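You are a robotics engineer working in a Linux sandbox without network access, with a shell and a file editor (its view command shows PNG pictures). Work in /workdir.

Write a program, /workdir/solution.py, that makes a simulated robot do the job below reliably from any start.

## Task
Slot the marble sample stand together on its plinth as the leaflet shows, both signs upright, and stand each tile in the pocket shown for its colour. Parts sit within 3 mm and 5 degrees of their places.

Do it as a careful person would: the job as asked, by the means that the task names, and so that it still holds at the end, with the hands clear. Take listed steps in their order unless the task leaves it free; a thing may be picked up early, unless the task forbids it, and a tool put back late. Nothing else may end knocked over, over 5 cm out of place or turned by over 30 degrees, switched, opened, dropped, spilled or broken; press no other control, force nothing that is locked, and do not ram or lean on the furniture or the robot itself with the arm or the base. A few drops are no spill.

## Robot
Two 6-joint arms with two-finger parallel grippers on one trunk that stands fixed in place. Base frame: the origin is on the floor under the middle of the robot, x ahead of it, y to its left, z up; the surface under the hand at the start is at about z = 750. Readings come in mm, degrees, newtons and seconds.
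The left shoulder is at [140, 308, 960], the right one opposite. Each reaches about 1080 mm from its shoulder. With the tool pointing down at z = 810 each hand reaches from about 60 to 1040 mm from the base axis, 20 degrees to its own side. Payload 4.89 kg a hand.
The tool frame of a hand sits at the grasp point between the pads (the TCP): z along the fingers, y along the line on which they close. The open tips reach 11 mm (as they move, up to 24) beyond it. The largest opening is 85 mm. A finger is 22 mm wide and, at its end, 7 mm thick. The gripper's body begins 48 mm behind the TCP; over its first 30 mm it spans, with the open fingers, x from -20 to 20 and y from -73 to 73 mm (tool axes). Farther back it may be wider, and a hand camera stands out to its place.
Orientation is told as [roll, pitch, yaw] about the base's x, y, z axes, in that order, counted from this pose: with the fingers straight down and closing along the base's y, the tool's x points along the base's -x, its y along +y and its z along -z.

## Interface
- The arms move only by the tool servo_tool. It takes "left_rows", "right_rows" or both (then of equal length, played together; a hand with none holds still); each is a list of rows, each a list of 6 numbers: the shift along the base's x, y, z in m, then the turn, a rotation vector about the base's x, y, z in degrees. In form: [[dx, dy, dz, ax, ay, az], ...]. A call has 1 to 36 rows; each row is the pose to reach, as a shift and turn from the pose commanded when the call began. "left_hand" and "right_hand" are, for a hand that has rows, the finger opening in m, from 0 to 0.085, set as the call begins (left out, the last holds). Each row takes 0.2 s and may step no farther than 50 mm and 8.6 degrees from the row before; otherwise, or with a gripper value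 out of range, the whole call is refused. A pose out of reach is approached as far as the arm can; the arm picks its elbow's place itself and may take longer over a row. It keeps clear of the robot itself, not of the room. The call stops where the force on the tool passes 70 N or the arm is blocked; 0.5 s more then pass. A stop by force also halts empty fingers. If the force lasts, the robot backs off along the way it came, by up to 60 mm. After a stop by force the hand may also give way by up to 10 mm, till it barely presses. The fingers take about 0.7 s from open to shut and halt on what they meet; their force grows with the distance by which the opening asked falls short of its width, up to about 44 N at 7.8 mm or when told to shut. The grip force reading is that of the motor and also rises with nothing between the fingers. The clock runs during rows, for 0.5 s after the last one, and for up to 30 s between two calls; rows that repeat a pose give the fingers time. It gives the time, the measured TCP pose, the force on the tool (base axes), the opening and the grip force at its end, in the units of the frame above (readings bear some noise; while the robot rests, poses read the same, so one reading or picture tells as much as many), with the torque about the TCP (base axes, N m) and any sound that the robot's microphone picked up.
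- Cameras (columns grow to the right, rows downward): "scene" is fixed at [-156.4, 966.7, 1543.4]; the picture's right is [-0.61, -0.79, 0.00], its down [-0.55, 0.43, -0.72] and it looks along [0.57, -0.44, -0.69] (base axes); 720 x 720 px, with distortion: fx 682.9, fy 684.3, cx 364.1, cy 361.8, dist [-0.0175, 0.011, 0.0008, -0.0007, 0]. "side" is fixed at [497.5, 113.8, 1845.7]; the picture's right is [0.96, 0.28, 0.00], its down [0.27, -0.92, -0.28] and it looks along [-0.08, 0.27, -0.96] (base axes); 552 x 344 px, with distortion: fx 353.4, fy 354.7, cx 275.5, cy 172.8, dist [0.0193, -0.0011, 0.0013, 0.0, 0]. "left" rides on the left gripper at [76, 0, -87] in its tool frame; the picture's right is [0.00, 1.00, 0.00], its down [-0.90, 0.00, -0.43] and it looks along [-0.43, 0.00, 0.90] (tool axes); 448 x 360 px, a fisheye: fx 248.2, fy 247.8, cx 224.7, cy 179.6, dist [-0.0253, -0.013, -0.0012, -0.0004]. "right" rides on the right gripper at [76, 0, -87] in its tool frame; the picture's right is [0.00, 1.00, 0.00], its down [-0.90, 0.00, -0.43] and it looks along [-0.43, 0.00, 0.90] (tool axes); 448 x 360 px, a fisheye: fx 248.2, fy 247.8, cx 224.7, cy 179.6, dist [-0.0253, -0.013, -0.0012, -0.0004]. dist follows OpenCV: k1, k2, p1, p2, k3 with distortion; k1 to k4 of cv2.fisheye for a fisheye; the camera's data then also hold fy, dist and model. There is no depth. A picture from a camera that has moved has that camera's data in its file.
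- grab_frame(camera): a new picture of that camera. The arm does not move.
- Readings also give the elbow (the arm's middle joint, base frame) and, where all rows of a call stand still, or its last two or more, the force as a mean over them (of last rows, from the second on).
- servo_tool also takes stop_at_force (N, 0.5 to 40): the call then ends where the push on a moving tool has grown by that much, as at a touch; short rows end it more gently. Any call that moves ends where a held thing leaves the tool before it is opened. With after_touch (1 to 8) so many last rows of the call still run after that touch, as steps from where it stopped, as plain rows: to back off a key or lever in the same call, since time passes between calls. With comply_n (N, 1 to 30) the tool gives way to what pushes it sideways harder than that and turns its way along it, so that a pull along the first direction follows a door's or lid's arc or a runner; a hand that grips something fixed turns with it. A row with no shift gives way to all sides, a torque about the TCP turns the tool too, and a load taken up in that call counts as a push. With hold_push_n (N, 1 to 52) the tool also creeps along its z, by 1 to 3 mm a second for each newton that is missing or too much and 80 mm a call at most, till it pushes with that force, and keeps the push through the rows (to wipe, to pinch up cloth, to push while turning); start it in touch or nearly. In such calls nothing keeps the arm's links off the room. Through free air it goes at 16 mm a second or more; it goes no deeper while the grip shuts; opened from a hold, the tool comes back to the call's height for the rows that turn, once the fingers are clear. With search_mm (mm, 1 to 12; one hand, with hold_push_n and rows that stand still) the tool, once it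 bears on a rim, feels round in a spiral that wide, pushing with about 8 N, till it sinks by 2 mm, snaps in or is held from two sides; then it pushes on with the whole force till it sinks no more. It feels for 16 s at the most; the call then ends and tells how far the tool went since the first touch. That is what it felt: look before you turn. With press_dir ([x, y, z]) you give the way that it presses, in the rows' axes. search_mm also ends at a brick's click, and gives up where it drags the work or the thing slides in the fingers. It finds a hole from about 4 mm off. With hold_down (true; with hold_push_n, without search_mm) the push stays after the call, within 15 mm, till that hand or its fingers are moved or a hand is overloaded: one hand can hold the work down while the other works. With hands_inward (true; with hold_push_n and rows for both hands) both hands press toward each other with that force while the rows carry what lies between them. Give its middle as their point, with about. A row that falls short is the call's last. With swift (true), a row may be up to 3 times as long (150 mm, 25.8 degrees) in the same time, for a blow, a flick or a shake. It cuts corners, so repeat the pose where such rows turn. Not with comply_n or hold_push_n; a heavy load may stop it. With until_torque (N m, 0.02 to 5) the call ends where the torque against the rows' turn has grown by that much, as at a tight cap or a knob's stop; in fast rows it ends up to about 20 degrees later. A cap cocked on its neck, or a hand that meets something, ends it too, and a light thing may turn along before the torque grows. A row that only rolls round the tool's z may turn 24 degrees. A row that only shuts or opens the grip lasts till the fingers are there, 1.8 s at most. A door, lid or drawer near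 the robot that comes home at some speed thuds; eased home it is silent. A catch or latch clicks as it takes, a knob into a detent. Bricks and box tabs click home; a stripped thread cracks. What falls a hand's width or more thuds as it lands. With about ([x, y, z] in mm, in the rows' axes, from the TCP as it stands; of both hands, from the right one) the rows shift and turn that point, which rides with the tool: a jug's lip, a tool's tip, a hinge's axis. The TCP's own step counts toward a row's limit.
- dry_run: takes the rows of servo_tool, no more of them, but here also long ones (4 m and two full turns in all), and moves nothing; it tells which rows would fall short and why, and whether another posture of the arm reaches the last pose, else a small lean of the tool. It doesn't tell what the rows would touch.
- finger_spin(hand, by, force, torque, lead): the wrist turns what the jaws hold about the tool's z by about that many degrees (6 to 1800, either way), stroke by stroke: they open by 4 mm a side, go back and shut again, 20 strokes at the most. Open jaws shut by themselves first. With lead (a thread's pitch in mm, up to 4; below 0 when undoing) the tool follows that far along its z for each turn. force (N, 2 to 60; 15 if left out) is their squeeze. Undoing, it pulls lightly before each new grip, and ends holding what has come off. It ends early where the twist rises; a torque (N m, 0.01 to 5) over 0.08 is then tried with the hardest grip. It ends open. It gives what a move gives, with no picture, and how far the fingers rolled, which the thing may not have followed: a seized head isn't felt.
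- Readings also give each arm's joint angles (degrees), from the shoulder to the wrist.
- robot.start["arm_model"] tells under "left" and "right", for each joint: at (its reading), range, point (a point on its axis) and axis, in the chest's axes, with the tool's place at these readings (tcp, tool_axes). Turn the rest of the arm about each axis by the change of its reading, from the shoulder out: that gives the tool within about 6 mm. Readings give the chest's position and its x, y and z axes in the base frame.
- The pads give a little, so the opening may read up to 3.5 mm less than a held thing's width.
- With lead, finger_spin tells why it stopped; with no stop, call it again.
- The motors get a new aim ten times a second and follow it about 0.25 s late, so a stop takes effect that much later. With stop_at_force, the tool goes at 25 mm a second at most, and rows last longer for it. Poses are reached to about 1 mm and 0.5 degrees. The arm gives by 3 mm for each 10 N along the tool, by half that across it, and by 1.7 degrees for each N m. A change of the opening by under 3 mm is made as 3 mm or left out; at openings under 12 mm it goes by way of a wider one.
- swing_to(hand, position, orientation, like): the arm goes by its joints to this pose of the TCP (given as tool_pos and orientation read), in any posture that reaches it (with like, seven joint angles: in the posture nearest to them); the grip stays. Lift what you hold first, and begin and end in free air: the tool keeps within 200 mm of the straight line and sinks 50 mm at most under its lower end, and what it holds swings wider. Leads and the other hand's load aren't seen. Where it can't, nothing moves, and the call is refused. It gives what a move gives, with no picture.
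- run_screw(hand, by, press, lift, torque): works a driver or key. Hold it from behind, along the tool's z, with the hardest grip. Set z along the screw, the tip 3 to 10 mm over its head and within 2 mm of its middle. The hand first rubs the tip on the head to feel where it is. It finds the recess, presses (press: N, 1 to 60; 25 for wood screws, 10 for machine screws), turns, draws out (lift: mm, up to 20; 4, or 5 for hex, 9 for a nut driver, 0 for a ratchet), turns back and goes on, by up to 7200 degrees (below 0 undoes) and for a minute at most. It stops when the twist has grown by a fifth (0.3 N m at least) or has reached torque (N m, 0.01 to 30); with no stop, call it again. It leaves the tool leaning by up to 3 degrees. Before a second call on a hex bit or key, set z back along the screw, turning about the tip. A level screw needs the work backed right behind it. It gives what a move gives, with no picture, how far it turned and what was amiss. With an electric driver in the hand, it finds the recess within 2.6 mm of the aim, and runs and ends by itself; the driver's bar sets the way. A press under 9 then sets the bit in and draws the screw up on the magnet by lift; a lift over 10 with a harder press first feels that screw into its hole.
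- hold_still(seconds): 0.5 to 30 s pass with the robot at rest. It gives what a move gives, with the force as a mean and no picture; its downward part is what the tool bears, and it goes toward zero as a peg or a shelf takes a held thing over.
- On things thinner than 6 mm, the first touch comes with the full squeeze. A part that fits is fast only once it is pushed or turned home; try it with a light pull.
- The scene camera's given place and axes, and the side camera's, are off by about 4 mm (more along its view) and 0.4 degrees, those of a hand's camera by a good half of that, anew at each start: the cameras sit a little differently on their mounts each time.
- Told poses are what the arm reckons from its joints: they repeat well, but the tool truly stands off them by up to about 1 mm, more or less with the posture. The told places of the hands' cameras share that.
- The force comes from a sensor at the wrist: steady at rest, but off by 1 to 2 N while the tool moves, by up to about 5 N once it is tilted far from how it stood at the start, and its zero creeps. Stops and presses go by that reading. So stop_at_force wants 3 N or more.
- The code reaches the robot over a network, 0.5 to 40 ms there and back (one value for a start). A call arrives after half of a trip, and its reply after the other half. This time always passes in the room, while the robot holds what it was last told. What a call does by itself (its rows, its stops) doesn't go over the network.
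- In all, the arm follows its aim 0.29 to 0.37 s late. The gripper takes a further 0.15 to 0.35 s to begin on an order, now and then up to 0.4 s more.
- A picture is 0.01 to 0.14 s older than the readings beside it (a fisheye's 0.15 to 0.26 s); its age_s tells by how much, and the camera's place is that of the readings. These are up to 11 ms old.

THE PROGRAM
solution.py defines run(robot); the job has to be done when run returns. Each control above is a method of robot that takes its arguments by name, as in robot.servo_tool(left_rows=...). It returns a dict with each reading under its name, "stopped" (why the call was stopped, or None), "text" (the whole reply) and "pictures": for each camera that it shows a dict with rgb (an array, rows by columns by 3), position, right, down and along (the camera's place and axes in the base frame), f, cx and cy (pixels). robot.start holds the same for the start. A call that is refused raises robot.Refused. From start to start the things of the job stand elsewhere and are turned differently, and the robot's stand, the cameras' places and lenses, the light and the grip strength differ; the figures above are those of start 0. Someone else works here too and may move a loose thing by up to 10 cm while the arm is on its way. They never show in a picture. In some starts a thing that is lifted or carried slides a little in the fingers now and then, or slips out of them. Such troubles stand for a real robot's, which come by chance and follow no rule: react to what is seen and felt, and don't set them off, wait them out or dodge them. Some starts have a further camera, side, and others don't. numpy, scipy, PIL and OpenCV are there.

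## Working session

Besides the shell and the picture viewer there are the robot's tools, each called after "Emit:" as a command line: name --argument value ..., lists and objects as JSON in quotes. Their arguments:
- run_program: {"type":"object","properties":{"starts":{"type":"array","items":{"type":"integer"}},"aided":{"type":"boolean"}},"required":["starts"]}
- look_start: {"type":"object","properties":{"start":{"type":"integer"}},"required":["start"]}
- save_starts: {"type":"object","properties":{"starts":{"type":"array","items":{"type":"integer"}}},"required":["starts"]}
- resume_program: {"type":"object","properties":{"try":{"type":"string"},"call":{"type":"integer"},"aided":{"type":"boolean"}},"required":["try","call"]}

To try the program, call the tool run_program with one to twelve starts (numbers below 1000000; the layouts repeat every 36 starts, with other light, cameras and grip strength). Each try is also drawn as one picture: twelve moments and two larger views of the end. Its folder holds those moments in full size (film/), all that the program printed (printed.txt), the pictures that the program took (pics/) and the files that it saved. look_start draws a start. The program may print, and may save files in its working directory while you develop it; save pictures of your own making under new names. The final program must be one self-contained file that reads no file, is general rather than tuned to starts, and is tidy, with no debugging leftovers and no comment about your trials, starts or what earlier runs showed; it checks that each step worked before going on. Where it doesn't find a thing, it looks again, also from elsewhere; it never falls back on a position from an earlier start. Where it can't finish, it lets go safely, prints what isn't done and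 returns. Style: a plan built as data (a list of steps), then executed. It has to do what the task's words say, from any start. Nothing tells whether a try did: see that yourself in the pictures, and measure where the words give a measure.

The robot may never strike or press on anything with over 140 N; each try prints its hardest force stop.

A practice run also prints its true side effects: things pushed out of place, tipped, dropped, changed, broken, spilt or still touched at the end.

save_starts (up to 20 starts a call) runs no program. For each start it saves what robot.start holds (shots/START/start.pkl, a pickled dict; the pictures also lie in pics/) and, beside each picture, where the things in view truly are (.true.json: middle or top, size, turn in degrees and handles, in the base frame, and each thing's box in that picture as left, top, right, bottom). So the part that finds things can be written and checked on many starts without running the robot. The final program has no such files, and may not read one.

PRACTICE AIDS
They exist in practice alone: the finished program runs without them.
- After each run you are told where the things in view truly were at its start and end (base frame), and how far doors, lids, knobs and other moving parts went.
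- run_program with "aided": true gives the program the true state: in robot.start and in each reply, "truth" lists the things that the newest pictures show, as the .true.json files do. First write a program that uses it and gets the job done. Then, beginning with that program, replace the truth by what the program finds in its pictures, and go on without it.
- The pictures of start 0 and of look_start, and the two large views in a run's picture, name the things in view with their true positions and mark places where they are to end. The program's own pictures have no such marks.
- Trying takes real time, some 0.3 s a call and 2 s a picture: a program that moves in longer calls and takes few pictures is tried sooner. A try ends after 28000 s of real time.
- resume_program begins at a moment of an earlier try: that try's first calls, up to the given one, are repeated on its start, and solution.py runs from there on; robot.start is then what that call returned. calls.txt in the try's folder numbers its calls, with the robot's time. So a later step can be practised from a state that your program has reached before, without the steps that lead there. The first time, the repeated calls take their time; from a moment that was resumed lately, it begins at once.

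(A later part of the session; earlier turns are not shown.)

```bash
cd /workdir && cat src/g_grips.py
```

```text
# ---------------------------------------------------------------- choosing grips

SMALLEST_PAD, WORST = 85.0, 1e3
BACK_OFF, HAND_OVER_SPARE = 90.0, 16.0


def opening_for(width, spare=4.5):
    return round(max(width + spare, 14.0), 1)


def hand_solids(width):
    """The hand, both shut on a part of that width and just open."""
    return np.vstack([gripper(opening_for(width)), gripper(width)[:10]])


def shows_slide(shape, tool):
    """Whether the hand's camera sees an edge of the held part that runs from one finger's side to the other's."""
    camera = tool @ CAMERA_MOUNT
    points = shape.points[np.abs(shape.tangents @ tool[:3, 1]) > 0.9]
    _, down, along = apply(inverse(camera), points).T
    points = points[(down > -0.72 * along) & (down < 0.5 * along)]
    return not hidden(blocks(shape.boxes), camera[:3, 3], points).all()


class Grips:
    """The ways to hold a kind of part: tool poses in the part's frame, with their widths and costs."""

    def __init__(self, kind):
        boxes, found = kind.shape.boxes, []
        pad = np.stack(np.meshgrid(np.arange(-10, 11, 2.0), 0, -np.arange(0.5, 37, 1.0)), axis=-1).reshape(-1, 3)
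        for axis, spots in kind.holds:
            k = axis.argmax()
            for spot, sign, angle in itertools.product(spots, (-1, 1), np.arange(0, 360, 7.5)):
                way = turn(angle * axis) @ np.roll(axis, 1)
                rotation = np.column_stack([np.cross(sign * axis, way), sign * axis, way])
                points = spot + pad @ rotation.T
                over = np.delete((points[:, None] > boxes[:, 0]) & (points[:, None] < boxes[:, 1]), k, axis=2).all(axis=2)
                lows = np.where(over, boxes[:, 0, k], np.inf).min(axis=1)
                highs = np.where(over, boxes[:, 1, k], -np.inf).max(axis=1)
                width, touching = highs.max() - lows.min(), (lows == lows.min()) & (highs == highs.max())
                if 0 < width < FULL_OPENING - 10 and 2 * touching.sum() >= SMALLEST_PAD:
                    tip = spot + axis * (lows.min() + width / 2 - spot[k])
                    lever = points[touching].mean(axis=0) - kind.pivot
                    cost = 3 * max(1 - touching.sum() / 220, 0) ** 2 + (np.linalg.norm(np.delete(lever, k)) / 55) ** 2
                    found.append((frame(tip - tip_reach(width) * way, rotation), round(width, 1), cost))
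        tools, widths, costs = map(np.array, zip(*found))
        free = np.zeros(len(tools), bool)
        for width in set(widths):
            hand = np.delete(hand_solids(width), [0, 5, 17, 22], axis=0)
            free[widths == width] = clearance(moved(hand, tools[widths == width]), blocks(boxes), limit=2) > 1
        self.tools, self.widths = tools[free], widths[free]
        self.costs = costs[free] + [1.5 * (not shows_slide(kind.shape, tool)) for tool in self.tools]

    def add(self, tool, width):
        nearest = self.widths[np.abs(self.widths - width).argmin()]
        self.tools, self.widths = np.vstack([self.tools, [tool]]), np.append(self.widths, nearest)
        self.costs = np.append(self.costs, 2.0)


@cache
def grips_of(kind):
    return Grips(kind)


def stand_off(tools, hand, top):
    """The shifts that take the fingers just over a height, as straight up as the plane of the pads allows."""
    fingers, up = moved(hand[:10], tools), unit(Z - tools[..., 2, 1, None] * tools[..., :3, 1])
    rise = np.maximum(top + 8 - (fingers[..., 0, 2] - extents(fingers)[..., 2]).min(axis=-1), 10)
    return up * (rise / np.maximum(up[..., 2], 0.1))[..., None]


def room_down(arm, tools, hand, top, fixed, limit=10.0):
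    """The least room that the arm has on its way down to these tool poses at a part whose top is so high."""
    shifts = stand_off(tools, hand, top)
    return np.minimum(clearance(arm.solids(tools, hand), fixed, shifts, limit),
                      clearance(arm.solids(shifted(tools, shifts), hand), fixed, 200 * Z, limit))


@dataclass
class Transfer:
    """One pick and put, with the tool's pose in the part's frame as the hold.

    The target is the part's goal, to be let go so far above it; or a stage; or where the other hand's transfer takes over.
    """
    arm: Arm
    hold: np.ndarray
    width: float
    target: np.ndarray
    cost: float
    final: bool = False
    drop: float = 0.0
    onward: object = None


class Planner:
    """Finds how to take one part to a goal: at once, or with a change of grip on the way."""

    def __init__(self, world, part):
        self.world, self.part, self.grips = world, part, copy.copy(grips_of(part.kind))
        self.held = np.zeros(len(self.grips.costs), bool)
        if part.parent:
            self.grips.add(inverse(part.local), round(part.parent.holding))
            self.held = np.append(self.held, True)
        self.fixed = {arm: world.obstacles(arm, without=part, parked=True) for arm in world.arms}

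    def strain(self, arm, tools):
        """What reach, tilt and earlier failures cost at these tool poses."""
        tilt = angle_between(tools[..., :3, 2], -Z)
        slack = np.minimum(arm.slack(tools), arm.slack(shifted(tools, 40 * Z)) + 1)
        failures = sum((np.linalg.norm(tools[..., :2, 3] - pose[:2, 3], axis=-1) < 60)
                       & (dot(tools[..., :3, :3], pose[:3, :3]).sum(axis=-1) > 2.8) for pose in arm.missed)
        return np.where((slack > 2) & (tilt < 100), (tilt / 42) ** 2 + np.maximum(12 - slack, 0) / 6 + 8 * failures, WORST)

    def rate(self, arm, pose, so_far):
        """Adds to each grip's cost what it takes to come down to the part at that pose, and to go up again."""
        tools, top = pose @ self.grips.tools, apply(pose, self.part.kind.shape.corners)[:, 2].max()
        costs = so_far + self.strain(arm, tools) + np.where(np.abs(tools[:, 2, 1]) < 0.8, 5 * tools[:, 2, 1] ** 2, WORST)
        for width in set(self.grips.widths):
            chosen = (self.grips.widths == width) & (costs < WORST)
            if chosen.any():
                room = room_down(arm, tools[chosen], hand_solids(width), top, self.fixed[arm], 5)
                room += self.held[chosen]
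                costs[chosen] += np.where(room > -0.8, 1.5 * (1 - room / 5) ** 2 + 20 * np.maximum(-room, 0), WORST)
        return costs

    def finishes(self, arm, goal, drops, so_far):
        """For each grip its least cost with the put at the goal, and the target and drop that give it."""
        ways = [(goal @ symmetry, drop) for symmetry in self.part.kind.symmetries for drop in drops]
        costs, back = [], self.world.plinth.pose[:3, 1]
        for target, drop in ways:
            cameras = (target @ self.grips.tools @ CAMERA_MOUNT)[:, :3, 3]
            behind = np.clip((cameras - goal[:3, 3]) @ back / 60, 0, 1)
            turning = gap(target, self.part.pose)[1] / 180 if self.part.parent else 0
            costs.append(self.rate(arm, shifted(target, drop * Z), so_far + 3 * behind + drop / 5 + turning))
        return np.min(costs, axis=0), [ways[k] for k in np.argmin(costs, axis=0)]

    def transfer(self, arm, costs, target):
        best = costs.argmin()
        return Transfer(arm, self.grips.tools[best], self.grips.widths[best], target, costs[best])

    def bare_spots(self, count=6):
        """Spots on the bare table between the trays, the plinth and the leaflet, the roomiest first."""
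        world = self.world
        things = [thing for thing in world.things if thing is not self.part]
        corners = np.vstack([apply(thing.pose, thing.kind.shape.corners) for thing in things if not thing.kind.holds])
        hull = cv2.convexHull(np.float32(corners[corners[:, 2] < world.table + 25, :2]))
        spots = world.plinth.pose[:3, 3] + np.array(grid(15, 24))
        spots = spots[[cv2.pointPolygonTest(hull, tuple(spot[:2]), True) > 15 for spot in spots]]
        posts = beam(spots + Z, spots + 2 * Z, 1, 1, X)[:, None]
        rooms = clearance(posts, np.vstack([thing.solids for thing in things]), 40 * Z, limit=70)
        for _ in range(count):
            best = rooms.argmax()
            if rooms[best] > 15:
                yield spots[best]
            rooms[np.linalg.norm(spots - spots[best], axis=1) < 60] = 0

    def stages(self, picks, puts):
        """Poses in which the part could stand by itself on the bare table, each with its cost; the most hopeful first."""
        world, grips, spots, found = self.world, self.grips, list(self.bare_spots()), []
        others = np.vstack([thing.solids for thing in world.things if thing is not self.part])
        for rest, tipping in self.part.kind.stands if spots else []:
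            poses = np.array([frame(spot, turn(yaw * Z)) @ rest for spot in spots for yaw in range(0, 360, 15)])
            room = clearance(moved(blocks([self.part.kind.shape.bounds]), poses), others, 200 * Z, limit=40)
            blocked = np.abs((rest @ grips.tools)[:, 2, 1]) > 0.5
            for width in set(grips.widths):
                hands = moved(hand_solids(width), rest @ grips.tools[grips.widths == width])
                blocked[grips.widths == width] |= (hands[..., 0, 2] - extents(hands)[..., 2]).min(axis=1) < -0.5

            def hope(ends):
                return np.min([(self.strain(arm, poses[:, None] @ grips.tools[few]) + costs[few] + WORST * blocked[few]).min(axis=1)
                               for arm, costs in ends.items() for few in [np.argsort(costs + WORST * blocked)[:120]]], axis=0)

            costs = (8 / tipping) ** 2 + 2 * (1 - room / 40)
            hopes = costs + hope(picks) + np.minimum(hope(puts), WORST / 2) + world.random.random(len(poses))
            found += [(hopes[k], poses[k], costs[k]) for k in np.flatnonzero((room > 12) & (hopes < WORST))]
        return [(pose, cost) for _, pose, cost in sorted(found, key=lambda stage: stage[0])]

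    def by_stage(self, picks, puts):
        """Transfers to a stage from which a second one can finish; failing that, from which the search can start afresh."""
        options = []
        for pose, cost in self.stages(picks, puts)[:50]:
            first = min((self.transfer(arm, self.rate(arm, pose, costs), pose) for arm, costs in picks.items()),
                        key=lambda transfer: transfer.cost)
            if first.cost < WORST:
                second = min(self.rate(arm, pose, costs).min() for arm, costs in puts.items())
                first.cost += cost + min(second, WORST / 2 + 20 * self.world.random.random())
                options.append(first)
                if sum(option.cost < WORST / 2 for option in options) >= 8:
                    break
        return options

    def shared(self, hold, width):
        """Which grips the other hand can take, and this one can leave, while this one holds the part so."""
        tools, free = self.grips.tools, np.zeros(len(self.held), bool)
        giver = moved(np.vstack([gripper(width), gripper(opening_for(width, 10))]), hold)
        for own in set(self.grips.widths):
            chosen = self.grips.widths == own
            takers = moved(np.vstack([gripper(own), gripper(opening_for(own, HAND_OVER_SPARE))[:10]]), tools[chosen])
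            free[chosen] = np.minimum(clearance(takers, giver, -BACK_OFF * tools[chosen, :3, 2], 5),
                                      clearance(takers, giver, BACK_OFF * hold[:3, 2], 5)) > 4
        return free & (angle_between(tools[:, :3, 2], hold[:3, 2]) > 70)

    def meeting(self, first, second):
        """A pose of the part, in the air over the work, at which both arms can hold it; or None."""
        world, shape = self.world, self.part.kind.shape
        spots = [(*thing.centre[:2], world.table + height) for thing in (world.plinth, *world.trays) if thing.known
                 for height in (180, 240, 300)]
        poses = frame(np.array(spots)[:, None], Rotation.random(3000, random_state=0).as_matrix()).reshape(-1, 4, 4)
        poses = poses @ frame(-shape.centre)
        costs = sum(self.strain(half.arm, poses @ half.hold) for half in (first, second)) + (poses[:, 2, 3] - world.table) / 200
        for pose in poses[np.argsort(costs)[:min(60, np.count_nonzero(costs < WORST))]]:
            load = blocks(shape.boxes, pose)
            ways = [np.array([pose @ half.hold, pose @ half.hold @ frame(-BACK_OFF * Z)]) for half in (first, second)]
            arms = [half.arm.solids(way, gripper(opening_for(half.width, HAND_OVER_SPARE))) for half, way in zip((first, second), ways)]
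            rooms = [clearance(load, self.fixed[first.arm], 200 * Z, 30) - 20, clearance(arms[0][0, -4:], arms[1][0], limit=30) - 20]
            for k, half in enumerate((first, second)):
                rooms += [half.arm.slack(ways[k]).min() - 3, clearance(arms[k], world.scenery(self.part), 200 * Z, 30).min() - 20,
                          clearance(arms[k][1], np.vstack([arms[1 - k][0], load]), 200 * Z, 30) - 15]
            if min(rooms) > 0:
                return pose
        return None

    def by_other_hand(self, picks, puts):
        """Transfers to the other hand, with a grip in which that can set the part on a stage from which it can be fitted."""
        for giver, costs in picks.items():
            for k in np.argsort(costs)[:min(12, np.count_nonzero(costs < WORST)):3]:
                first = Transfer(giver, self.grips.tools[k], self.grips.widths[k], None, costs[k])
                takes = np.where(self.shared(first.hold, first.width) & ~self.held, self.grips.costs, WORST)
                onward = self.by_stage({self.world.other(giver): takes}, puts)
                for second in sorted(onward, key=lambda transfer: transfer.cost)[:3]:
                    first.target = self.meeting(first, second)
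                    if first.target is not None and second.cost < WORST / 2:
                        first.onward, first.cost = second, first.cost + second.cost + 10
                        return [first]
        return []

    def plan(self, goal, drops=(0,)):
        """The next transfer on the way to the goal, or None."""
        part, working, options = self.part, self.world.working, []
        picks = ({part.parent: np.where(self.held, 0, WORST)} if part.parent else
                 {arm: self.rate(arm, part.pose, self.grips.costs) for arm in working})
        picks = {arm: costs for arm, costs in picks.items() if costs.min() < WORST}
        for arm in (arm for arm in picks if arm in working):
            costs, ways = self.finishes(arm, goal, drops, picks[arm] + part.doubt)
            target, drop = ways[costs.argmin()]
            options.append(replace(self.transfer(arm, costs, target), final=True, drop=drop))
        for enough, search in ((14, self.by_stage), (WORST / 2, self.by_other_hand)):
            if picks and all(option.cost > enough for option in options):
                options += search(picks, {arm: self.finishes(arm, goal, drops, self.grips.costs)[0] for arm in working})
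        options = [option for option in options if option.cost < WORST]
        return min(options, key=lambda option: option.cost + 6 * (not option.final), default=None)
```

```bash
cd /workdir && cat src/i_work.py; cat dev_log.py dev_run.py dev_drop.py
```

```text
# ---------------------------------------------------------------- doing the steps

ABOVE, CAUGHT = 3.0, 1.2
HOPS = (0, 0.8, -0.8, 1.7, -1.7)
TRIES, FACE_ON = 18, 40.0


class Fitter:
    """Carries out the steps of a plan, and checks each before the next."""

    def __init__(self, world, scout):
        self.world, self.scout = world, scout

    def goal(self, step):
        """The step's place, shifted and turned with the parts that it bears on."""
        points = step.points
        shifts = np.array([apply(inverse(step.place) @ (other.part.local @ inverse(other.place) if other else np.eye(4))
                                 @ step.place, point) - point for other, point in step.bearings])
        return nudged(self.world.plinth.pose @ step.place, points, shifts * (1, 1, 0))

    def choose(self, step):
        """The part that is easiest to take to the step's place, and its next transfer."""
        world = self.world
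        self.scout.find_missing()
        parts = [part for part in world.parts if part.kind is step.kind and part.known and part.parent is not world.plinth]
        parts = [part for part in parts if part.parent] or parts
        options = [(Planner(world, part).plan(self.goal(step), step.drops), part) for part in parts]
        options = [option for option in options if option[0]]
        if not options:
            for part in parts:
                if part.parent is None:
                    part.forget()
            raise NoWay(f'no way is found to take {step.label}')
        transfer, part = min(options, key=lambda option: option[0].cost)
        if transfer.final:
            symmetry = inverse(self.goal(step)) @ transfer.target
            part.local = part.local @ inverse(symmetry)
            transfer.hold, transfer.target = symmetry @ transfer.hold, self.goal(step)
        return part, transfer

    def roomy_opening(self, arm, part, tool, width):
        """The opening that leaves most room between the part and its neighbours, for the way down or up."""
        fixed = self.world.obstacles(arm, without=part, parked=True)
        openings = [opening_for(width, spare) for spare in (4.5, 7, 10, 14, 19, 24)]
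        rooms = np.minimum.accumulate([room_down(arm, tool, gripper(opening), part.heights.max(), fixed) for opening in openings])
        if rooms[0] < -1:
            raise Changed(f'there is no room for the hand at the {part.name}')
        return max(zip(np.minimum(rooms + 1, (np.array(openings) - width) / 2).round(1), openings))[1]

    def clear_of(self, part, tool, opening):
        """The tool's pose raised till the fingers are just over the part."""
        return shifted(tool, stand_off(tool, gripper(opening), part.heights.max()))

    def seize(self, part, transfer, rows, opening):
        """Takes the open hand along the rows, feeling for obstacles, and shuts it on the part; goes back if that fails."""
        arm, start = transfer.arm, transfer.arm.aim
        try:
            arm.go(rows, opening, rest=1, stop_at_force=7)
            miss = inverse(arm.pose) @ part.pose @ transfer.hold
            arm.go([], max(transfer.width - 10, 0))
            if not -4.5 < arm.opening - transfer.width < 2:
                raise Trouble(f'the fingers did not close on the {part.name}')
        except Trouble:
            arm.missed.append(rows[-1])
            arm.play([], opening)
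            arm.play(line(arm.aim, start, 15))
            raise
        part.put(arm.pose @ frame(miss[:3, 3] * (1, 0, 1), turn(turn_of(miss) * Y)) @ inverse(transfer.hold), arm)
        arm.holding = arm.opening

    def pick(self, part, transfer):
        """Looks at the part twice on the way down, grips it and eases it up."""
        world, arm, views = self.world, transfer.arm, []
        for high in (True, False, None):
            grasp = part.pose @ transfer.hold
            opening = self.roomy_opening(arm, part, grasp, transfer.width)
            over = self.clear_of(part, grasp, opening)
            if high is not None:
                world.travel(arm, over, opening, stay_above=high)
                views.append(world.look(arm))
                self.scout.confirm(part, views)
        try:
            self.seize(part, transfer, line(arm.aim, over) + line(over, grasp, 5), opening)
        except Trouble:
            part.forget()
            raise
        arm.go([shifted(arm.aim, height * Z) for height in (2, 5, 9, 14)])

    def hand_over(self, part, transfer):
        """Holds the part out, lets the other hand take it, and draws back."""
        world, giver, taker = self.world, part.parent, transfer.onward.arm
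        world.travel(giver, transfer.target @ inverse(part.local))
        self.scout.follow_held(world.look(giver), part)
        grasp, opening = part.pose @ transfer.onward.hold, opening_for(transfer.onward.width, HAND_OVER_SPARE)
        world.travel(taker, grasp @ frame(-BACK_OFF * Z), opening, alone=False)
        self.seize(part, transfer.onward, line(taker.aim, grasp, 5), opening)
        part.doubt = WORST / 4
        giver.go([], opening_for(giver.holding, 10))
        giver.go(line(giver.aim, giver.aim @ frame(-BACK_OFF * Z), 15))

    def bring(self, part, goal, height, to_stand):
        """Takes the held part to a height over its goal, looking twice; goal gives the pose as it is known by then."""
        arm = part.parent
        for high in (True, False):
            planned = goal() @ inverse(part.local)
            self.world.travel(arm, shifted(planned, (height + 2) * Z), stay_above=high)
            view = self.world.look(arm)
            self.scout.follow_held(view, part)
            if to_stand:
                self.scout.follow_stand(view)
            if max(gap(goal() @ inverse(part.local), planned)) > 4:
                raise Changed(f'the {part.name} has slid, or its place has moved')

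    def resisted(self, arm, unloaded, points):
        """How far the arm gives at these points under the push that it feels."""
        force, moment = arm.force - unloaded[0], arm.moment - unloaded[1]
        return (0.3 * force[2] + np.cross(np.radians(1.7 * moment), points - arm.pose[:3, 3])[:, 2]).max()

    def insert(self, step, part, drop):
        """Lowers the held part past each rim; where it catches, it is rocked about, then set on a little aside.

        Gives the height at which it is stuck, or None if it has gone in.
        """
        arm, goal, points = part.parent, self.goal(step), step.points
        shifts, unloaded = np.tile((step.rims[0] + ABOVE) * Z, (2, 1)), (arm.force, arm.moment)

        def tool(shifts):
            return nudged(goal, points, shifts) @ inverse(part.local)

        def pass_gate(rim, depth, ends):
            lowered = np.isin(range(2), ends)[:, None]
            circles = [radius * turn(45 * k * Z) @ X for radius in (1.6, 2.6) for k in range(8)]
            for hop in HOPS:
                over, under = (np.where(lowered, shifts * (1, 1, 0) + height * Z, shifts) + hop * X
                               for height in (rim + ABOVE, max(rim - depth, drop)))
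                start = over if hop else np.minimum(over, shifts)
                lift = [tool(over - hop * X), tool(over)] if hop else []
                for rows in (lift + [tool(start)] + line(tool(start), tool(under), 2),
                             [tool(under + lowered * circle) for circle in circles] + [tool(under)]):
                    arm.go(rows, rest=2)
                    if self.resisted(arm, unloaded, apply(goal, points[ends])) < CAUGHT:
                        shifts[:] = under
                        return True
            return False

        both = np.argsort(np.linalg.norm(apply(part.local, points), axis=1))
        groups = [both] if step.bearings[0][0] is step.bearings[1][0] else [both[:1], both[1:]]
        for rim in step.rims:
            if not all(pass_gate(rim, depth, ends) for depth, ends in [(3, ends) for ends in groups] + [(5.5, both)]):
                arm.go(line(arm.aim, tool(shifts * (1, 1, 0) + (rim + 1) * Z), 2), rest=2)
                return rim
        arm.go(line(arm.aim, tool(shifts * (1, 1, 0) + (drop or -0.5) * Z), 2), rest=2)
        self.resisted(arm, unloaded, apply(goal, points))
        return None

    def let_go(self, part, pose, parent=None):
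        arm = part.parent
        try:
            opening = self.roomy_opening(arm, part, arm.aim, arm.holding)
        except Changed:
            opening = opening_for(arm.holding)
        arm.go([], opening)
        part.put(pose, parent)
        arm.go(line(arm.aim, self.clear_of(part, arm.aim, opening), 10), rest=2)
        arm.settle()

    def set_down(self, part, target):
        """Puts the held part on the bare table."""
        arm = part.parent
        self.bring(part, lambda: target, 8, to_stand=False)
        arm.play(line(arm.aim, shifted(target, -3 * Z) @ inverse(part.local), 1), rest=2, stop_at_force=3)
        self.let_go(part, target)

    def put(self, step, part, drop):
        arm = part.parent
        self.bring(part, lambda: self.goal(step), step.rims[0] + ABOVE + 2, to_stand=True)
        stuck = self.insert(step, part, drop)
        self.scout.follow_held(self.world.look(arm), part)
        distance, angle = gap(part.pose, shifted(self.goal(step), (stuck or drop) * Z))
        if stuck == step.rims[0] or distance > 5 or angle > 5:
            arm.go(line(arm.aim, shifted(arm.aim, (step.rims[0] + 12 - (stuck or drop)) * Z), 3))
            part.doubt += 10
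            raise Trouble(f'{step.label} does not go in')
        step.part = part
        self.let_go(part, self.goal(step), self.world.plinth)

    def recover(self):
        """After trouble, finds out whether the hands still hold their parts."""
        for arm in self.world.arms:
            part = self.world.held(arm)
            if part:
                arm.play([], rest=2)
                if arm.opening < arm.holding - 2:
                    part.forget()

    def fit(self, step):
        for arm in self.world.arms:
            arm.missed.clear()
        for _ in range(TRIES):
            try:
                view = None
                if step.part not in self.world.fitted:
                    part, transfer = self.choose(step)
                    if part.parent is None:
                        self.pick(part, transfer)
                    if transfer.onward:
                        self.hand_over(part, transfer)
                        continue
                    if not transfer.final:
                        self.set_down(part, transfer.target)
                        if not self.scout.look_closely(part):
                            part.forget()
                        continue
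                    self.put(step, part, transfer.drop)
                    if transfer.width > FACE_ON:
                        view = self.world.look(transfer.arm)
                if self.scout.seated(step, view):
                    return
                print(f'{step.label} does not sit in its place')
            except Trouble as trouble:
                print(f'{step.label}: {trouble}')
                self.recover()
        step.part = None
        raise Trouble(f'{step.label} could not be fitted')

    def review(self, plan):
        """Looks over the finished stand, and gives the steps to check or do again; parts that bear others are left."""
        world, scout = self.world, self.scout
        back = world.plinth.pose[:3, 1]
        views = [world.inspect(world.plinth.centre + 60 * Z, 300, sight=unit(turn(angle * Z) @ back * 0.6 - Z))
                 for angle in (-50, 50)]
        views = [view for view in views if view]
        scout.fit_stand(views, world.plinth.pose)
        bearing = {other for step in plan for other, _ in step.bearings}
        return [step for step in plan if not scout.check_seat(step, views) and step not in bearing]

    def withdraw(self):
        """Sets down what is still held and takes the hands away."""
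        world = self.world
        for arm in world.arms:
            part = world.held(arm)
            for spot in Planner(world, part).bare_spots() if part else []:
                try:
                    self.set_down(part, shifted(part.pose, spot - (*part.centre[:2], part.heights.min())))
                    break
                except Trouble:
                    self.recover()
                    if not world.held(arm):
                        break
        for arm in sorted(world.arms, key=lambda arm: gap(arm.aim, arm.home)[0]):
            try:
                world.park(arm)
            except Trouble as trouble:
                print(trouble)
import pickle, time
LOG = dict(views=[], notes=[])
def instrument(robot):
    """keeps every picture with the world's state, and the robot's time"""
    robot.now = 0.0
    servo = robot.servo_tool
    def servo2(**k):
        r = servo(**k); robot.now = r.get('time', 0); robot.last = r; robot.ncalls += 1
        if r['stopped']: LOG['notes'].append(f'   [{robot.now:.0f}s #{robot.ncalls}] stopped: {r["stopped"]}')
        return r
    robot.ncalls = 0
    robot.servo_tool = servo2
    def look(self, arm):
        r = robot.grab_frame(camera=arm.name); p = r['pictures'][arm.name]; robot.ncalls += 1
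        LOG['views'].append(dict(hand=arm.name, pose=arm.pose, opening=arm.opening, pic=p, t=robot.now, call=robot.ncalls, state=snapshot(self), truth=r.get('truth')))
        v = View(p, arm); v.number = len(LOG['views']) - 1
        return v
    World.look = look
def snapshot(w):
    every = [w.plinth, w.leaflet, *w.trays, *w.parts]
    return dict(things=[(None if t.local is None else t.local.copy(), None if t.parent is None else t.parent.name) for t in every],
                arms=[(a.camera.local.copy(), a.balance.copy(), a.calibrated, a.pose.copy(), a.aim.copy(), a.opening) for a in w.arms])
def dump(robot, w):
    LOG['end'] = snapshot(w); LOG['start'] = robot.start
    pickle.dump(LOG, open('log.pkl', 'wb'))
def spy(cls, name, after):
    old = getattr(cls, name)
    def new(self, *a, **k):
        r = old(self, *a, **k); after(self, r, *a, **k); return r
    setattr(cls, name, new)
def f1(v): return '(' + ' '.join(f'{x:.1f}' for x in np.ravel(v)) + ')'
def dp(a, b):
    d = inverse(a) @ b; return f1(d[:3, 3]) + f1(turn_of(d))
def log(*a): LOG['notes'].append(' '.join(map(str, a)))
def true_error(part):
    T = LOG['views'][-1]['truth']
    key = {'brass plate': 'plate', 'header sign': 'header'}.get(part.name, part.name.split()[0])
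    T = [t for t in T or [] if key in t['name']]
    if not T or not part.known: return ''
    t = min(T, key=lambda t: np.linalg.norm(part.centre - t['centre']))
    return 'ERR' + f1((part.centre - t['centre']) @ part.pose[:3, :3]) + f't{t.get("tilt")}/{angle_between(np.abs(part.pose[2, :3]).max() * Z, Z):.0f}'
def watch(robot):
    def stamp(): return f'[{robot.now:.0f}s #{robot.ncalls} v{len(LOG["views"]) - 1}]'
    global print
    import builtins
    def print(*a):
        log('  !!', stamp(), *a)
        if 'complete' in str(a) or 'Not done' in str(a) or 'Traceback' in str(a): builtins.print(stamp(), *a)
    oi = World.__init__
    def init(self, r): oi(self, r); LOG['world'] = self
    World.__init__ = init
    def chosen(self, r, step):
        part, t = r
        log(stamp(), step.label, t.arm.name[0], 'final' if t.final else 'HAND' if t.onward else 'STAGE', f'c{t.cost:.1f} w{t.width:.0f} drop{t.drop} tip', f1(apply(t.hold, (0, 0, tip_reach(t.width)))), 'way', f1(t.hold[:3, 2]))
        self.cur = step
    spy(Fitter, 'choose', chosen)
    of = Fitter.fit
    def fit(self, step):
        w = self.world; LOG['steps'].append(dict(call=robot.ncalls, label=step.label, state=snapshot(w), fitted=[w.parts.index(p) for p in LOG['order']]))
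        self.cur = step; of(self, step); LOG['order'].append(step.part)
    Fitter.fit = fit
    spy(Scout, 'read_leaflet', lambda self, r: (LOG.update(colours=r), log(stamp(), 'surveyed', [t.name for t in (*self.world.trays, *self.world.parts) if not t.known])))
    spy(Scout, 'seek', lambda self, r, around: log('  ', stamp(), 'seek', [p.name for p in (*self.world.trays, *self.world.parts) if not p.known]))
    oj = Scout.judge
    def judge(self, *a): r = oj(self, *a); self.merits = getattr(self, 'merits', [])[-12:] + [r]; return r
    Scout.judge = judge
    oc = Scout.confirm
    def confirm(self, part, views):
        before = part.pose
        try: oc(self, part, views)
        finally:
            if part.known: log('  ', stamp(), f'confirm {self.merits[-1]:.2f}', dp(before, part.pose), f'z{part.heights.min() - 750:.1f} tilt{angle_between(np.abs(part.pose[2, :3]).max() * Z, Z):.1f}', true_error(part))
            else: log('  ', stamp(), f'confirm {self.merits[-1]:.2f} gone')
    Scout.confirm = confirm
    spy(Fitter, 'pick', lambda self, r, part, t: log('  ', stamp(), f'held w{t.arm.opening:.1f} F', f1(t.arm.force)))
    oh = Scout.follow_held
    def follow_held(self, view, part):
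        a = part.local; e = true_error(part); r = oh(self, view, part); d = part.local @ inverse(a)
        log('  ', stamp(), f'in hand {r:.2f}', f1(d[:3, 3]) + f1(turn_of(d)), e if max(gap(d, np.eye(4))) > 1 else '', true_error(part)); return r
    Scout.follow_held = follow_held
    ofs = Scout.fit_stand
    def fit_stand(self, views, pose):
        r = ofs(self, views, pose); log('        ', stamp(), f'stand {r:.2f}', dp(pose, self.world.plinth.pose)); return r
    Scout.fit_stand = fit_stand
    def res(self, r, arm, unloaded, points):
        part = self.world.held(arm); g = self.goal(self.cur)
        log('     ', stamp(), f'give {r:.1f} F', f1(arm.force - unloaded[0]), 'M', f1(10 * (arm.moment - unloaded[1])), 'at', f1(apply(inverse(g) @ part.pose, self.cur.points) - self.cur.points))
    spy(Fitter, 'resisted', res)
    def checked(self, r, step, views):
        n = 1 + 3 * len(step.rims); part = step.part
        log('  ', stamp(), f'seat {step.label} {r} {self.merits[-n]:.2f}/{max(self.merits[-n:]):.2f}', dp(self.world.plinth.pose @ step.place, part.pose), true_error(part))
    spy(Scout, 'check_seat', checked)
    spy(Fitter, 'hand_over', lambda self, r, part, t: log('  ', stamp(), f'handed w{t.onward.arm.opening:.1f} F', f1(t.onward.arm.force)))
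    ors = Scout.read_sign
    def read_sign(self, sign):
        a = sign.pose; ors(self, sign); log('  ', stamp(), 'read_sign', dp(a, sign.pose))
    Scout.read_sign = read_sign
    if 'sabotage' in globals(): sabotage(robot)
real_run = run
def run(robot):
    instrument(robot); watch(robot); LOG['steps'], LOG['order'] = [], []
    try: real_run(robot)
    except Exception:
        import traceback; print(traceback.format_exc()[-700:])
    finally:
        w = LOG.pop('world'); LOG.pop('order'); dump(robot, w); open('notes.txt', 'w').write('\n'.join(LOG['notes']) + '\n')
def sabotage(robot):
    """dev only: lets some parts fall in transit"""
    rng = np.random.default_rng(int(abs(robot.start['left_tool_pos'][0] * 1000 + robot.start['right_tool_pos'][1] * 77)))
    todo = {'brass plate': 1, 'header sign': 1, 'side': 1, 'rail': 1} | {f'{c} tile': 1 for c in rng.choice(list(TILES), 3, replace=False)}
    skip = {'side': rng.integers(2), 'rail': rng.integers(3)}
    og, ob, state = Arm.go, Fitter.bring, {}
    def bring(self, part, *a, **k):
        if skip.get(part.name, 0): skip[part.name] -= 1
        elif todo.get(part.name): todo[part.name] -= 1; state['part'] = part
        return ob(self, part, *a, **k)
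    def go(self, poses, *a, **k):
        part = state.get('part')
        if part is None or part.parent is not self: return og(self, poses, *a, **k)
        state.clear(); poses = list(poses); n = int(rng.integers(min(3, len(poses) - 1), len(poses)))
        self.play(poses[:n]); at = part.centre; self.play([], self.holding + 14, rest=2); self.play([], 0)
        raise Trouble(f'DEV DROP at {f1(at)}')
    Arm.go, Fitter.bring = go, bring
    of = Fitter.fit
    def fit(self, step):
        try: of(self, step)
        except Trouble as e:
            print('GAVE UP', e)
            if step.kind in (SIDE, RAIL) or any(self.world.held(a) for a in self.world.arms): raise
            LOG['order'].append(self.world.parts[0])
    Fitter.fit = fit
```

```bash
cd /workdir && cat lib.py | head -120; cat tb.sh nt.sh; cat _p.py; cat mock.py; ls runs | tail -20; tail -5 runs/*016*24*/notes.txt 2>/dev/null
```

```text
import os; os.environ["OMP_NUM_THREADS"]=os.environ["OPENBLAS_NUM_THREADS"]="1"
import build,time,pickle,glob,sys,os
open('/tmp/sol_%d.py'%os.getpid(),'w').write(build.source())
exec(compile(build.source(),'/tmp/sol_%d.py'%os.getpid(),'exec'))
from show import sheet
import tr
np.set_printoptions(precision=2,suppress=True,linewidth=200)
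class FakeRobot:
    def __init__(s,st): s.start=st
def draw(im,view,kind,pose,sc=1,col=(0,255,0)):
    P=apply(pose,kind.shape.points); P=P[~hidden(blocks(kind.shape.boxes,pose),view.eye,P)]
    for q in (view.project(P)+.5)*sc-.5: cv2.circle(im,tuple(np.round(np.clip(q,-999,9999)*16).astype(int)),10,col,-1,cv2.LINE_AA,4)
def canvas(view,sc=1): return cv2.resize(np.clip(view.rgb,0,255).astype(np.uint8),None,fx=sc,fy=sc,interpolation=cv2.INTER_CUBIC)
def kind_of(name):
    for k,v in (('plinth',PLINTH),('side',SIDE),('rail',RAIL),('header',HEADER),('plate',PLATE)):
        if k in name: return v
    return TILES[name.split()[0]] if 'tile' in name else None
def load_survey(s,run='008'):
    st,pics=pickle.load(open(f'runs/{run}_start{s}/survey.pkl','rb')); w=World(FakeRobot(st)); V=[]
    for h,T,o,p,tag in pics:
        a=w.arms[h=='right']; a.pose=T; a.opening=o; v=View(p,a); v.tag=tag; v.hand=h; V.append(v)
    return w,V
def show_all(views,things,path='v/a.png',sc=1.6,cols=2):
    ims=[]
    for v in views:
        im=canvas(v,sc)
        for t,ch in outline(v,things).items():
            for q in (v.project(apply(t.pose,t.kind.shape.points[ch]))+.5)*sc-.5: cv2.circle(im,tuple(np.round(q*16).astype(int)),9,(0,255,255),-1,cv2.LINE_AA,4)
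        ims.append(im)
    sheet(ims,cols,path)
def calibrated_(s):
    w,V=load_survey(s); ov=[v for v in V if v.tag in('over','cal')]
    r=max(Finder(PLINTH,PLINTH.rests[0],ov,[750.],w.random).search(np.array([500,200,0]),1000),key=lambda x:x[0]); w.plinth.put(r[1])
    free={w.plinth:np.array([5,5,.3,.1,.1,3])}; w.plinth.local[2,3]=750
    for a in w.arms: free[a.camera]=np.array([2.5,2.5,2.5,.25,.25,.25])
    refine(V,[w.plinth],free); return w,V
def room(s):
    T={t['name']:np.array(t['centre'],float) for t in tr.truth(s)}
    a,b=T['red marble tile'],T['white marble tile']; ex=unit((b-a)*(1,1,0)); ey=np.cross(Z,ex)
    return frame((a+b)/2*(1,1,0)+750*Z,np.array([ex,ey,Z]).T)
def rect(v,T,xs,ys,res):
    x=np.arange(*xs,res); y=np.arange(ys[1],ys[0],-res)
    P=np.stack(np.broadcast_arrays(x[None],y[:,None],0.),-1); px=v.project(apply(T,P))
    return np.clip(v.colours(px)*v.framed(px)[...,None],0,255).astype(np.uint8)
def restore(w,state):
    every=[w.plinth,w.leaflet,*w.trays,*w.parts]; par={'plinth':w.plinth,'left':w.arms[0],'right':w.arms[1],None:None}
    for t,(l,p) in zip(every,state['things']): t.local=None if l is None else l.copy(); t.parent=par[p]
    for a,(c,b,cal,pose,aim,o) in zip(w.arms,state['arms']): a.camera.local=c.copy(); a.balance=b; a.calibrated=cal; a.pose=pose; a.aim=aim; a.opening=o
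def load(run,s):
    L=pickle.load(open(f'runs/{run:03d}_start{s}/log.pkl','rb')); w=World(FakeRobot(L['start'])); restore(w,L['end']); return w,L
def view_of(w,L,k,state=True):
    e=L['views'][k]; a=w.arms[e['hand']=='right']
    if state: restore(w,e['state'])
    a.pose=e['pose']; a.opening=e['opening']; return View(e['pic'],a)
def against_truth(w,s,T=None):
    T=T or tr.truth(s); o=[]
    for p in [w.plinth]+w.parts:
        if not p.known: o.append(p.name+' ?'); continue
        c=[x for x in T if kind_of(x['name']) is p.kind]
        if c:
            x=min(c,key=lambda x:np.linalg.norm(p.centre-x['centre'])); d=p.centre-x['centre']
            o.append(f"{p.name.split()[0]}({d[0]:.0f},{d[1]:.0f},{d[2]:.0f})"+(f"t{np.degrees(np.arccos(p.pose[2,2])):.0f}" if p.pose[2,2]<.9995 else ''))
    return ' '.join(o)
COLOURS=[['white','pink','yellow'],['red','green','blue'],['orange','purple','black']]
def describe(t,part,w):
    tool=t.target@t.hold; pick=part.pose@t.hold; I=inverse(w.plinth.pose)
    return (f"{t.arm.name[0]} {'final' if t.final else 'STAGE'} c{t.cost:.1f} w{t.width:.0f} tip{apply(inverse(part.kind.rests[0])@np.eye(4) if 0 else np.eye(4),apply(t.hold,(0,0,tip_reach(t.width)))).round().astype(int)} tilt{angle_between(pick[:3,2],-Z):.0f}/{angle_between(tool[:3,2],-Z):.0f} "
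            f"cam{(apply(I@tool,CAMERA_MOUNT[:3,3])-apply(I,t.target[:3,3])).round().astype(int)} drop{t.drop}")
def after(w,L,k):
    """view k with the world as it was fitted to it (the state stored with the next picture)"""
    restore(w,L['views'][k+1]['state'] if k+1<len(L['views']) else L['end']); return view_of(w,L,k,False)
def overlay(v,things,sc=2):
    im=canvas(v,sc)
    for t,ch in outline(v,things).items():
        for q in (v.project(apply(t.pose,t.kind.shape.points[ch]))+.5)*sc-.5: cv2.circle(im,tuple(np.round(q*16).astype(int)),10,(0,255,255),-1,cv2.LINE_AA,4)
    return im
def f1(v): return '(' + ' '.join(f'{x:.1f}' for x in np.ravel(v)) + ')'
def plan_view(w,extra=(),path='v/a.png',sc=0.8,mark=None):
    im=np.full((int(1100*sc),int(1300*sc),3),255,np.uint8)
    def px(p): return np.int32(np.stack([(750-p[...,1])*sc,(1100-p[...,0])*sc],-1))
    def poly(solids,col):
        for s in solids:
            C=s[0]+np.array(list(itertools.product((-1,1),repeat=3)))*s[4]@s[1:4]
            cv2.polylines(im,[cv2.convexHull(px(C))],True,col,1)
    for t in w.things: poly(t.solids,(255,0,0) if t is mark else (0,0,0))
    for s in extra: poly(s,(0,120,255))
    for a in w.arms: cv2.circle(im,tuple(map(int,px(a.base))),20,(0,0,255),2)
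    if path: cv2.imwrite(path,im[...,::-1])
    return im
#!/bin/bash
# tb.sh RUN [N] [STARTS]: troubles of a run, repeats folded
for d in $(ls -d runs/$1_start${3:-*} | sort -t t -k3 -n); do echo "== ${d#runs/}"; grep -E '!!| seek \[.+\]|HAND|STAGE' $d/notes.txt | sed -E 's/  */ /g; s/ !! //; s/^ //; s/: the (left|right) arm was stopped: stopped in/:/; s/; the commanded.*//; s/the //g; s/ tip \(.*//; s/ #[0-9]+//; s/ has slid.*/ slid/; s/ drop0.0//' | uniq -c -f2 | sed -E 's/^ *1 //; s/^ *([0-9]+) /\1x /' | cut -c1-100 | head -${2:-40}; done
#!/bin/bash
# nt.sh RUNDIR PATTERN [N]: the notes of the step(s) that match
awk -v p="$2" '/^\[/{on=($0~p)} on' runs/$1/notes.txt | head -${3:-30} | sed 's/  */ /g; s/-0\.0/0/g; s/0\.0/0/g' | cut -c1-150
# _p.py RUN WHAT N START... : executor on a kinematic mock. WHAT = all (whole plan) or a word of a step's label (that part lies flat at N random places)
from mock import *
run,what,N=int(sys.argv[1]),sys.argv[2],int(sys.argv[3])
World.look=lambda s,a:None
World.inspect=lambda *a,**k:None
for n in ('confirm','follow_held','follow_stand','fit_stand','find_missing'): setattr(Scout,n,lambda *a:None)
Scout.seated=lambda *a:True
def setup(s,i):
    w,L=load(run,s); rb=Mock(s); w.robot=rb; st=L['steps'][i]; restore(w,st['state']); plan=make_plan(COLOURS)
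    for step,j in zip(plan,st['fitted']): step.part=w.parts[j]
    for a in w.arms: a.robot=rb; a.pose=a.aim=rb.arms[a.name].pose=a.pose; rb.rep[a.name+'_tool_pos']=a.pose[:3,3]; rb.rep[a.name+'_orientation']=Rotation.from_matrix(a.pose[:3,:3]@TOOL_DOWN).as_euler('xyz',degrees=True)
    f=Fitter(w,Scout(w)); old=rb.servo_tool; f.notes=[]
    def sv(**k):
        r=old(**k); h='left' if 'left_rows' in k else 'right'
        if h+'_hand' in k and not any(k[h+'_rows'][0]) and len(k[h+'_rows'])==1 and 1000*k[h+'_hand']<f.w: r[h+'_grip_width']=rb.rep[h+'_grip_width']=f.w
        return r
    rb.servo_tool=sv; oc=f.choose; os_=f.seize
    def choose(step):
        t0=time.time()
        try: p,t=oc(step)
        except NoWay: f.notes.append('NOWAY'); raise KeyError
        f.notes.append(f"{t.arm.name[0]}{'F' if t.final else 'H' if t.onward else 'S'}{t.cost:.0f}"+(f"({time.time()-t0:.0f}s)" if time.time()-t0>4 else '')); return p,t
    def seize(part,t,*a): f.w=t.width; return os_(part,t,*a)
    f.choose,f.seize=choose,seize
    return w,L,f,plan,rb
for s in map(int,sys.argv[4:]):
    if what=='all':
        w,L,f,plan,rb=setup(s,0)
        for st in plan: f.fit(st); f.notes.append('|')
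        f.withdraw(); print(s,''.join(f.notes),f'{rb.t:.0f}s',flush=True); continue
    rng=np.random.default_rng(s)
    for n in range(N):
        i=rng.choice([k for k,st in enumerate(make_plan(COLOURS)) if what in st.label]); w,L,f,plan,rb=setup(s,i); step=plan[i]
        part=next(p for p in w.loose if p.kind is step.kind); a,b=part.centre,(w.plinth.pose@step.place)[:3,3]; part.local=None
        rest=min(part.kind.rests,key=lambda r:apply(r,part.kind.shape.centre)[2]+rng.random()*2)
        for _ in range(5000):
            xy=a+(b-a)*rng.random()+rng.normal(size=3)*35; z=rng.choice([0,12,20]); g=Thing('g',part.kind,frame((*xy[:2],750+z+.1),turn(rng.uniform(0,360)*Z))@rest)
            F=w.scenery()
            if clearance(g.solids,F)>-.3 and clearance(beam(g.centre-Z,g.centre,20,20,X)[None],F,-(g.centre[2]-750-z+1)*Z)<0: break
        else: continue
        part.put(g.pose); where=f1(apply(inverse(w.plinth.pose),g.centre).round())
        try: f.fit(step); r='ok'
        except (KeyError,Trouble) as e: r='FAIL'
        print(s,step.label,where,' '.join(f.notes),r,flush=True)
from lib import *
class Mock:
    """kinematic stand-in for the robot"""
    class Refused(Exception): pass
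    def __init__(s,n):
        s.start=dict(tr.start(n)); s.start['truth']=tr.truth(n); s.t=0; s.calls=0; s.pics=0
        s.arms={h:Arm(FakeRobot(s.start),h) for h in('left','right')}; s.rep=dict(s.start)
    def servo_tool(s,**k):
        h='left' if 'left_rows' in k else 'right'; a=s.arms[h]; rows=np.array(k[h+'_rows']); assert 1<=len(rows)<=36
        d=np.diff(np.vstack([np.zeros(6),rows]),axis=0)
        assert np.linalg.norm(d[:,:3],axis=1).max()<=.05,d
        R=Rotation.from_rotvec(np.vstack([np.zeros(3),rows[:,3:]]),degrees=True); assert np.degrees((R[1:]*R[:-1].inv()).magnitude()).max()<8.6
        s.worst=max(getattr(s,'worst',0),np.linalg.norm(d[:,3:],axis=1).max())
        P=frame(a.pose[:3,3]+1000*rows[:,:3],turn(rows[:,3:])@a.pose[:3,:3]); assert a.slack(P).min()>-8,a.slack(P)
        a.pose=P[-1]; s.t+=.2*len(rows)+.6; s.calls+=1
        s.rep[h+'_tool_pos']=a.pose[:3,3]; s.rep[h+'_orientation']=Rotation.from_matrix(a.pose[:3,:3]@TOOL_DOWN).as_euler('xyz',degrees=True)
        if h+'_hand' in k: s.rep[h+'_grip_width']=1000*k[h+'_hand']
        s.rep['stopped']=None; return dict(s.rep)
    def grab_frame(s,camera): s.pics+=1; return s.start
014_start7
014_start9
015_start10
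015_start12
015_start13
015_start15
015_start16
015_start18
015_start20
015_start21
015_start22
015_start4
015_start6
015_start8
016_start20
016_start23
016_start24
016_start25
016_start28
016_start29
  File "solution.py", line 1480, in check_seat
    world, part, expected, fits = self.world, step.part, step.part.local, []
                                                         ^^^^^^^^^^^^^^^
AttributeError: 'NoneType' object has no attribute 'local'
```

```bash
cd /workdir && ./tb.sh 016 30 29; ./tb.sh 016 26 25; ./tb.sh 016 30 24
```

```text
== 016_start29
[88s v10] brass plate: DEV DROP at (481.5 149.9 948.9)
17x [111s v15] brass plate: no way is found to take brass plate
[507s v99] GAVE UP brass plate could not be fitted
[555s v106] left side: DEV DROP at (574.7 821.3 1011.0)
[684s v124] front rail: DEV DROP at (519.9 611.8 943.8)
[787s v144] front rail: rail slid
[896s v161] header sign: purple tile is not where it was
[932s v167] header sign: DEV DROP at (639.1 146.3 893.5)
[968s v175] header sign: header sign slid
[1014s v181] orange tile: DEV DROP at (524.4 372.3 989.4)
[1030s v185] orange tile l STAGE c8.8 w60
[1085s v194] orange tile: orange tile slid
[1160s v207] purple tile: purple tile slid
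[1218s v220] blue tile: blue tile slid
[1247s v226] green tile: row 4 (left hand): held thing left tool
[1282s v232] green tile: DEV DROP at (555.0 398.6 953.5)
[1301s v236] green tile l STAGE c7.5 w12
[1324s v238] green tile: row 20 (left hand): held thing left tool
[1412s v257] seek ['green tile']
[1412s v257] green tile: no way is found to take green tile
[1502s v277] seek ['green tile']
[1502s v277] green tile: no way is found to take green tile
[1562s v287] green tile: row 12 (left hand): arm was blocked (forearm on something outside)
[1655s v307] seek ['green tile']
[1655s v307] green tile: no way is found to take green tile
[1711s v317] green tile: row 14 (left hand): arm was blocked (forearm on something outside)
[1797s v337] seek ['green tile']
[1797s v337] green tile: no way is found to take green tile
[1891s v357] seek ['green tile']
[1891s v357] green tile: no way is found to take green tile
== 016_start25
[92s v10] brass plate: DEV DROP at (372.0 217.1 949.1)
[166s v23] left side: DEV DROP at (469.8 935.5 944.0)
[286s v41] front rail: DEV DROP at (371.3 703.9 931.7)
[310s v46] front rail: rail is not where it was
[327s v50] front rail: left arm finds no free way
10x [372s v56] middle rail: left arm finds no free way
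[484s v70] header sign: DEV DROP at (562.2 249.8 961.5)
[528s v78] header sign: header sign slid
[628s v96] purple tile: DEV DROP at (439.0 326.6 951.8)
[760s v120] green tile: DEV DROP at (429.1 508.3 929.8)
[782s v124] green tile l STAGE c10.9 w54
[799s v126] green tile: row 16 (left hand): held thing left tool
[819s v130] green tile l STAGE c10.9 w54
[894s v146] white tile: white tile slid
[926s v152] yellow tile: DEV DROP at (419.6 392.5 893.2)
[993s v164] pink tile: row 4 (left hand): held thing left tool
[1051s v176] The stand is complete.
== 016_start24
[112s v14] brass plate: DEV DROP at (570.3 -40.4 949.2)
17x [134s v19] brass plate: no way is found to take brass plate
[494s v103] GAVE UP brass plate could not be fitted
[539s v110] left side: DEV DROP at (605.1 -140.3 1011.6)
[580s v117] left side l STAGE c4.4 w10
[670s v129] right side l HAND c15.2 w18
[705s v132] right side r STAGE c3.6 w10
[800s v144] front rail: DEV DROP at (763.6 79.6 944.0)
[983s v170] header sign: DEV DROP at (675.3 -175.3 956.7)
[1099s v191] orange tile: orange tile slid
[1154s v203] purple tile: green tile is not where it was
[1287s v226] purple tile: DEV DROP at (621.4 -41.1 990.1)
[1306s v230] purple tile l STAGE c10.5 w54
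[1316s v231] purple tile: white tile is not where it was
[1332s v235] purple tile l STAGE c10.6 w54
[1344s v237] purple tile: purple tile is not where it was
[1377s v243] purple tile l STAGE c10.5 w54
[1388s v245] purple tile: purple tile is not where it was
[1409s v249] purple tile l STAGE c10.5 w54
[1504s v263] red tile: DEV DROP at (821.8 36.9 942.8)
[1684s v293] yellow tile: DEV DROP at (567.2 -132.2 933.8)
[1777s v311] ~~~~~~~~^^^^^^^
```

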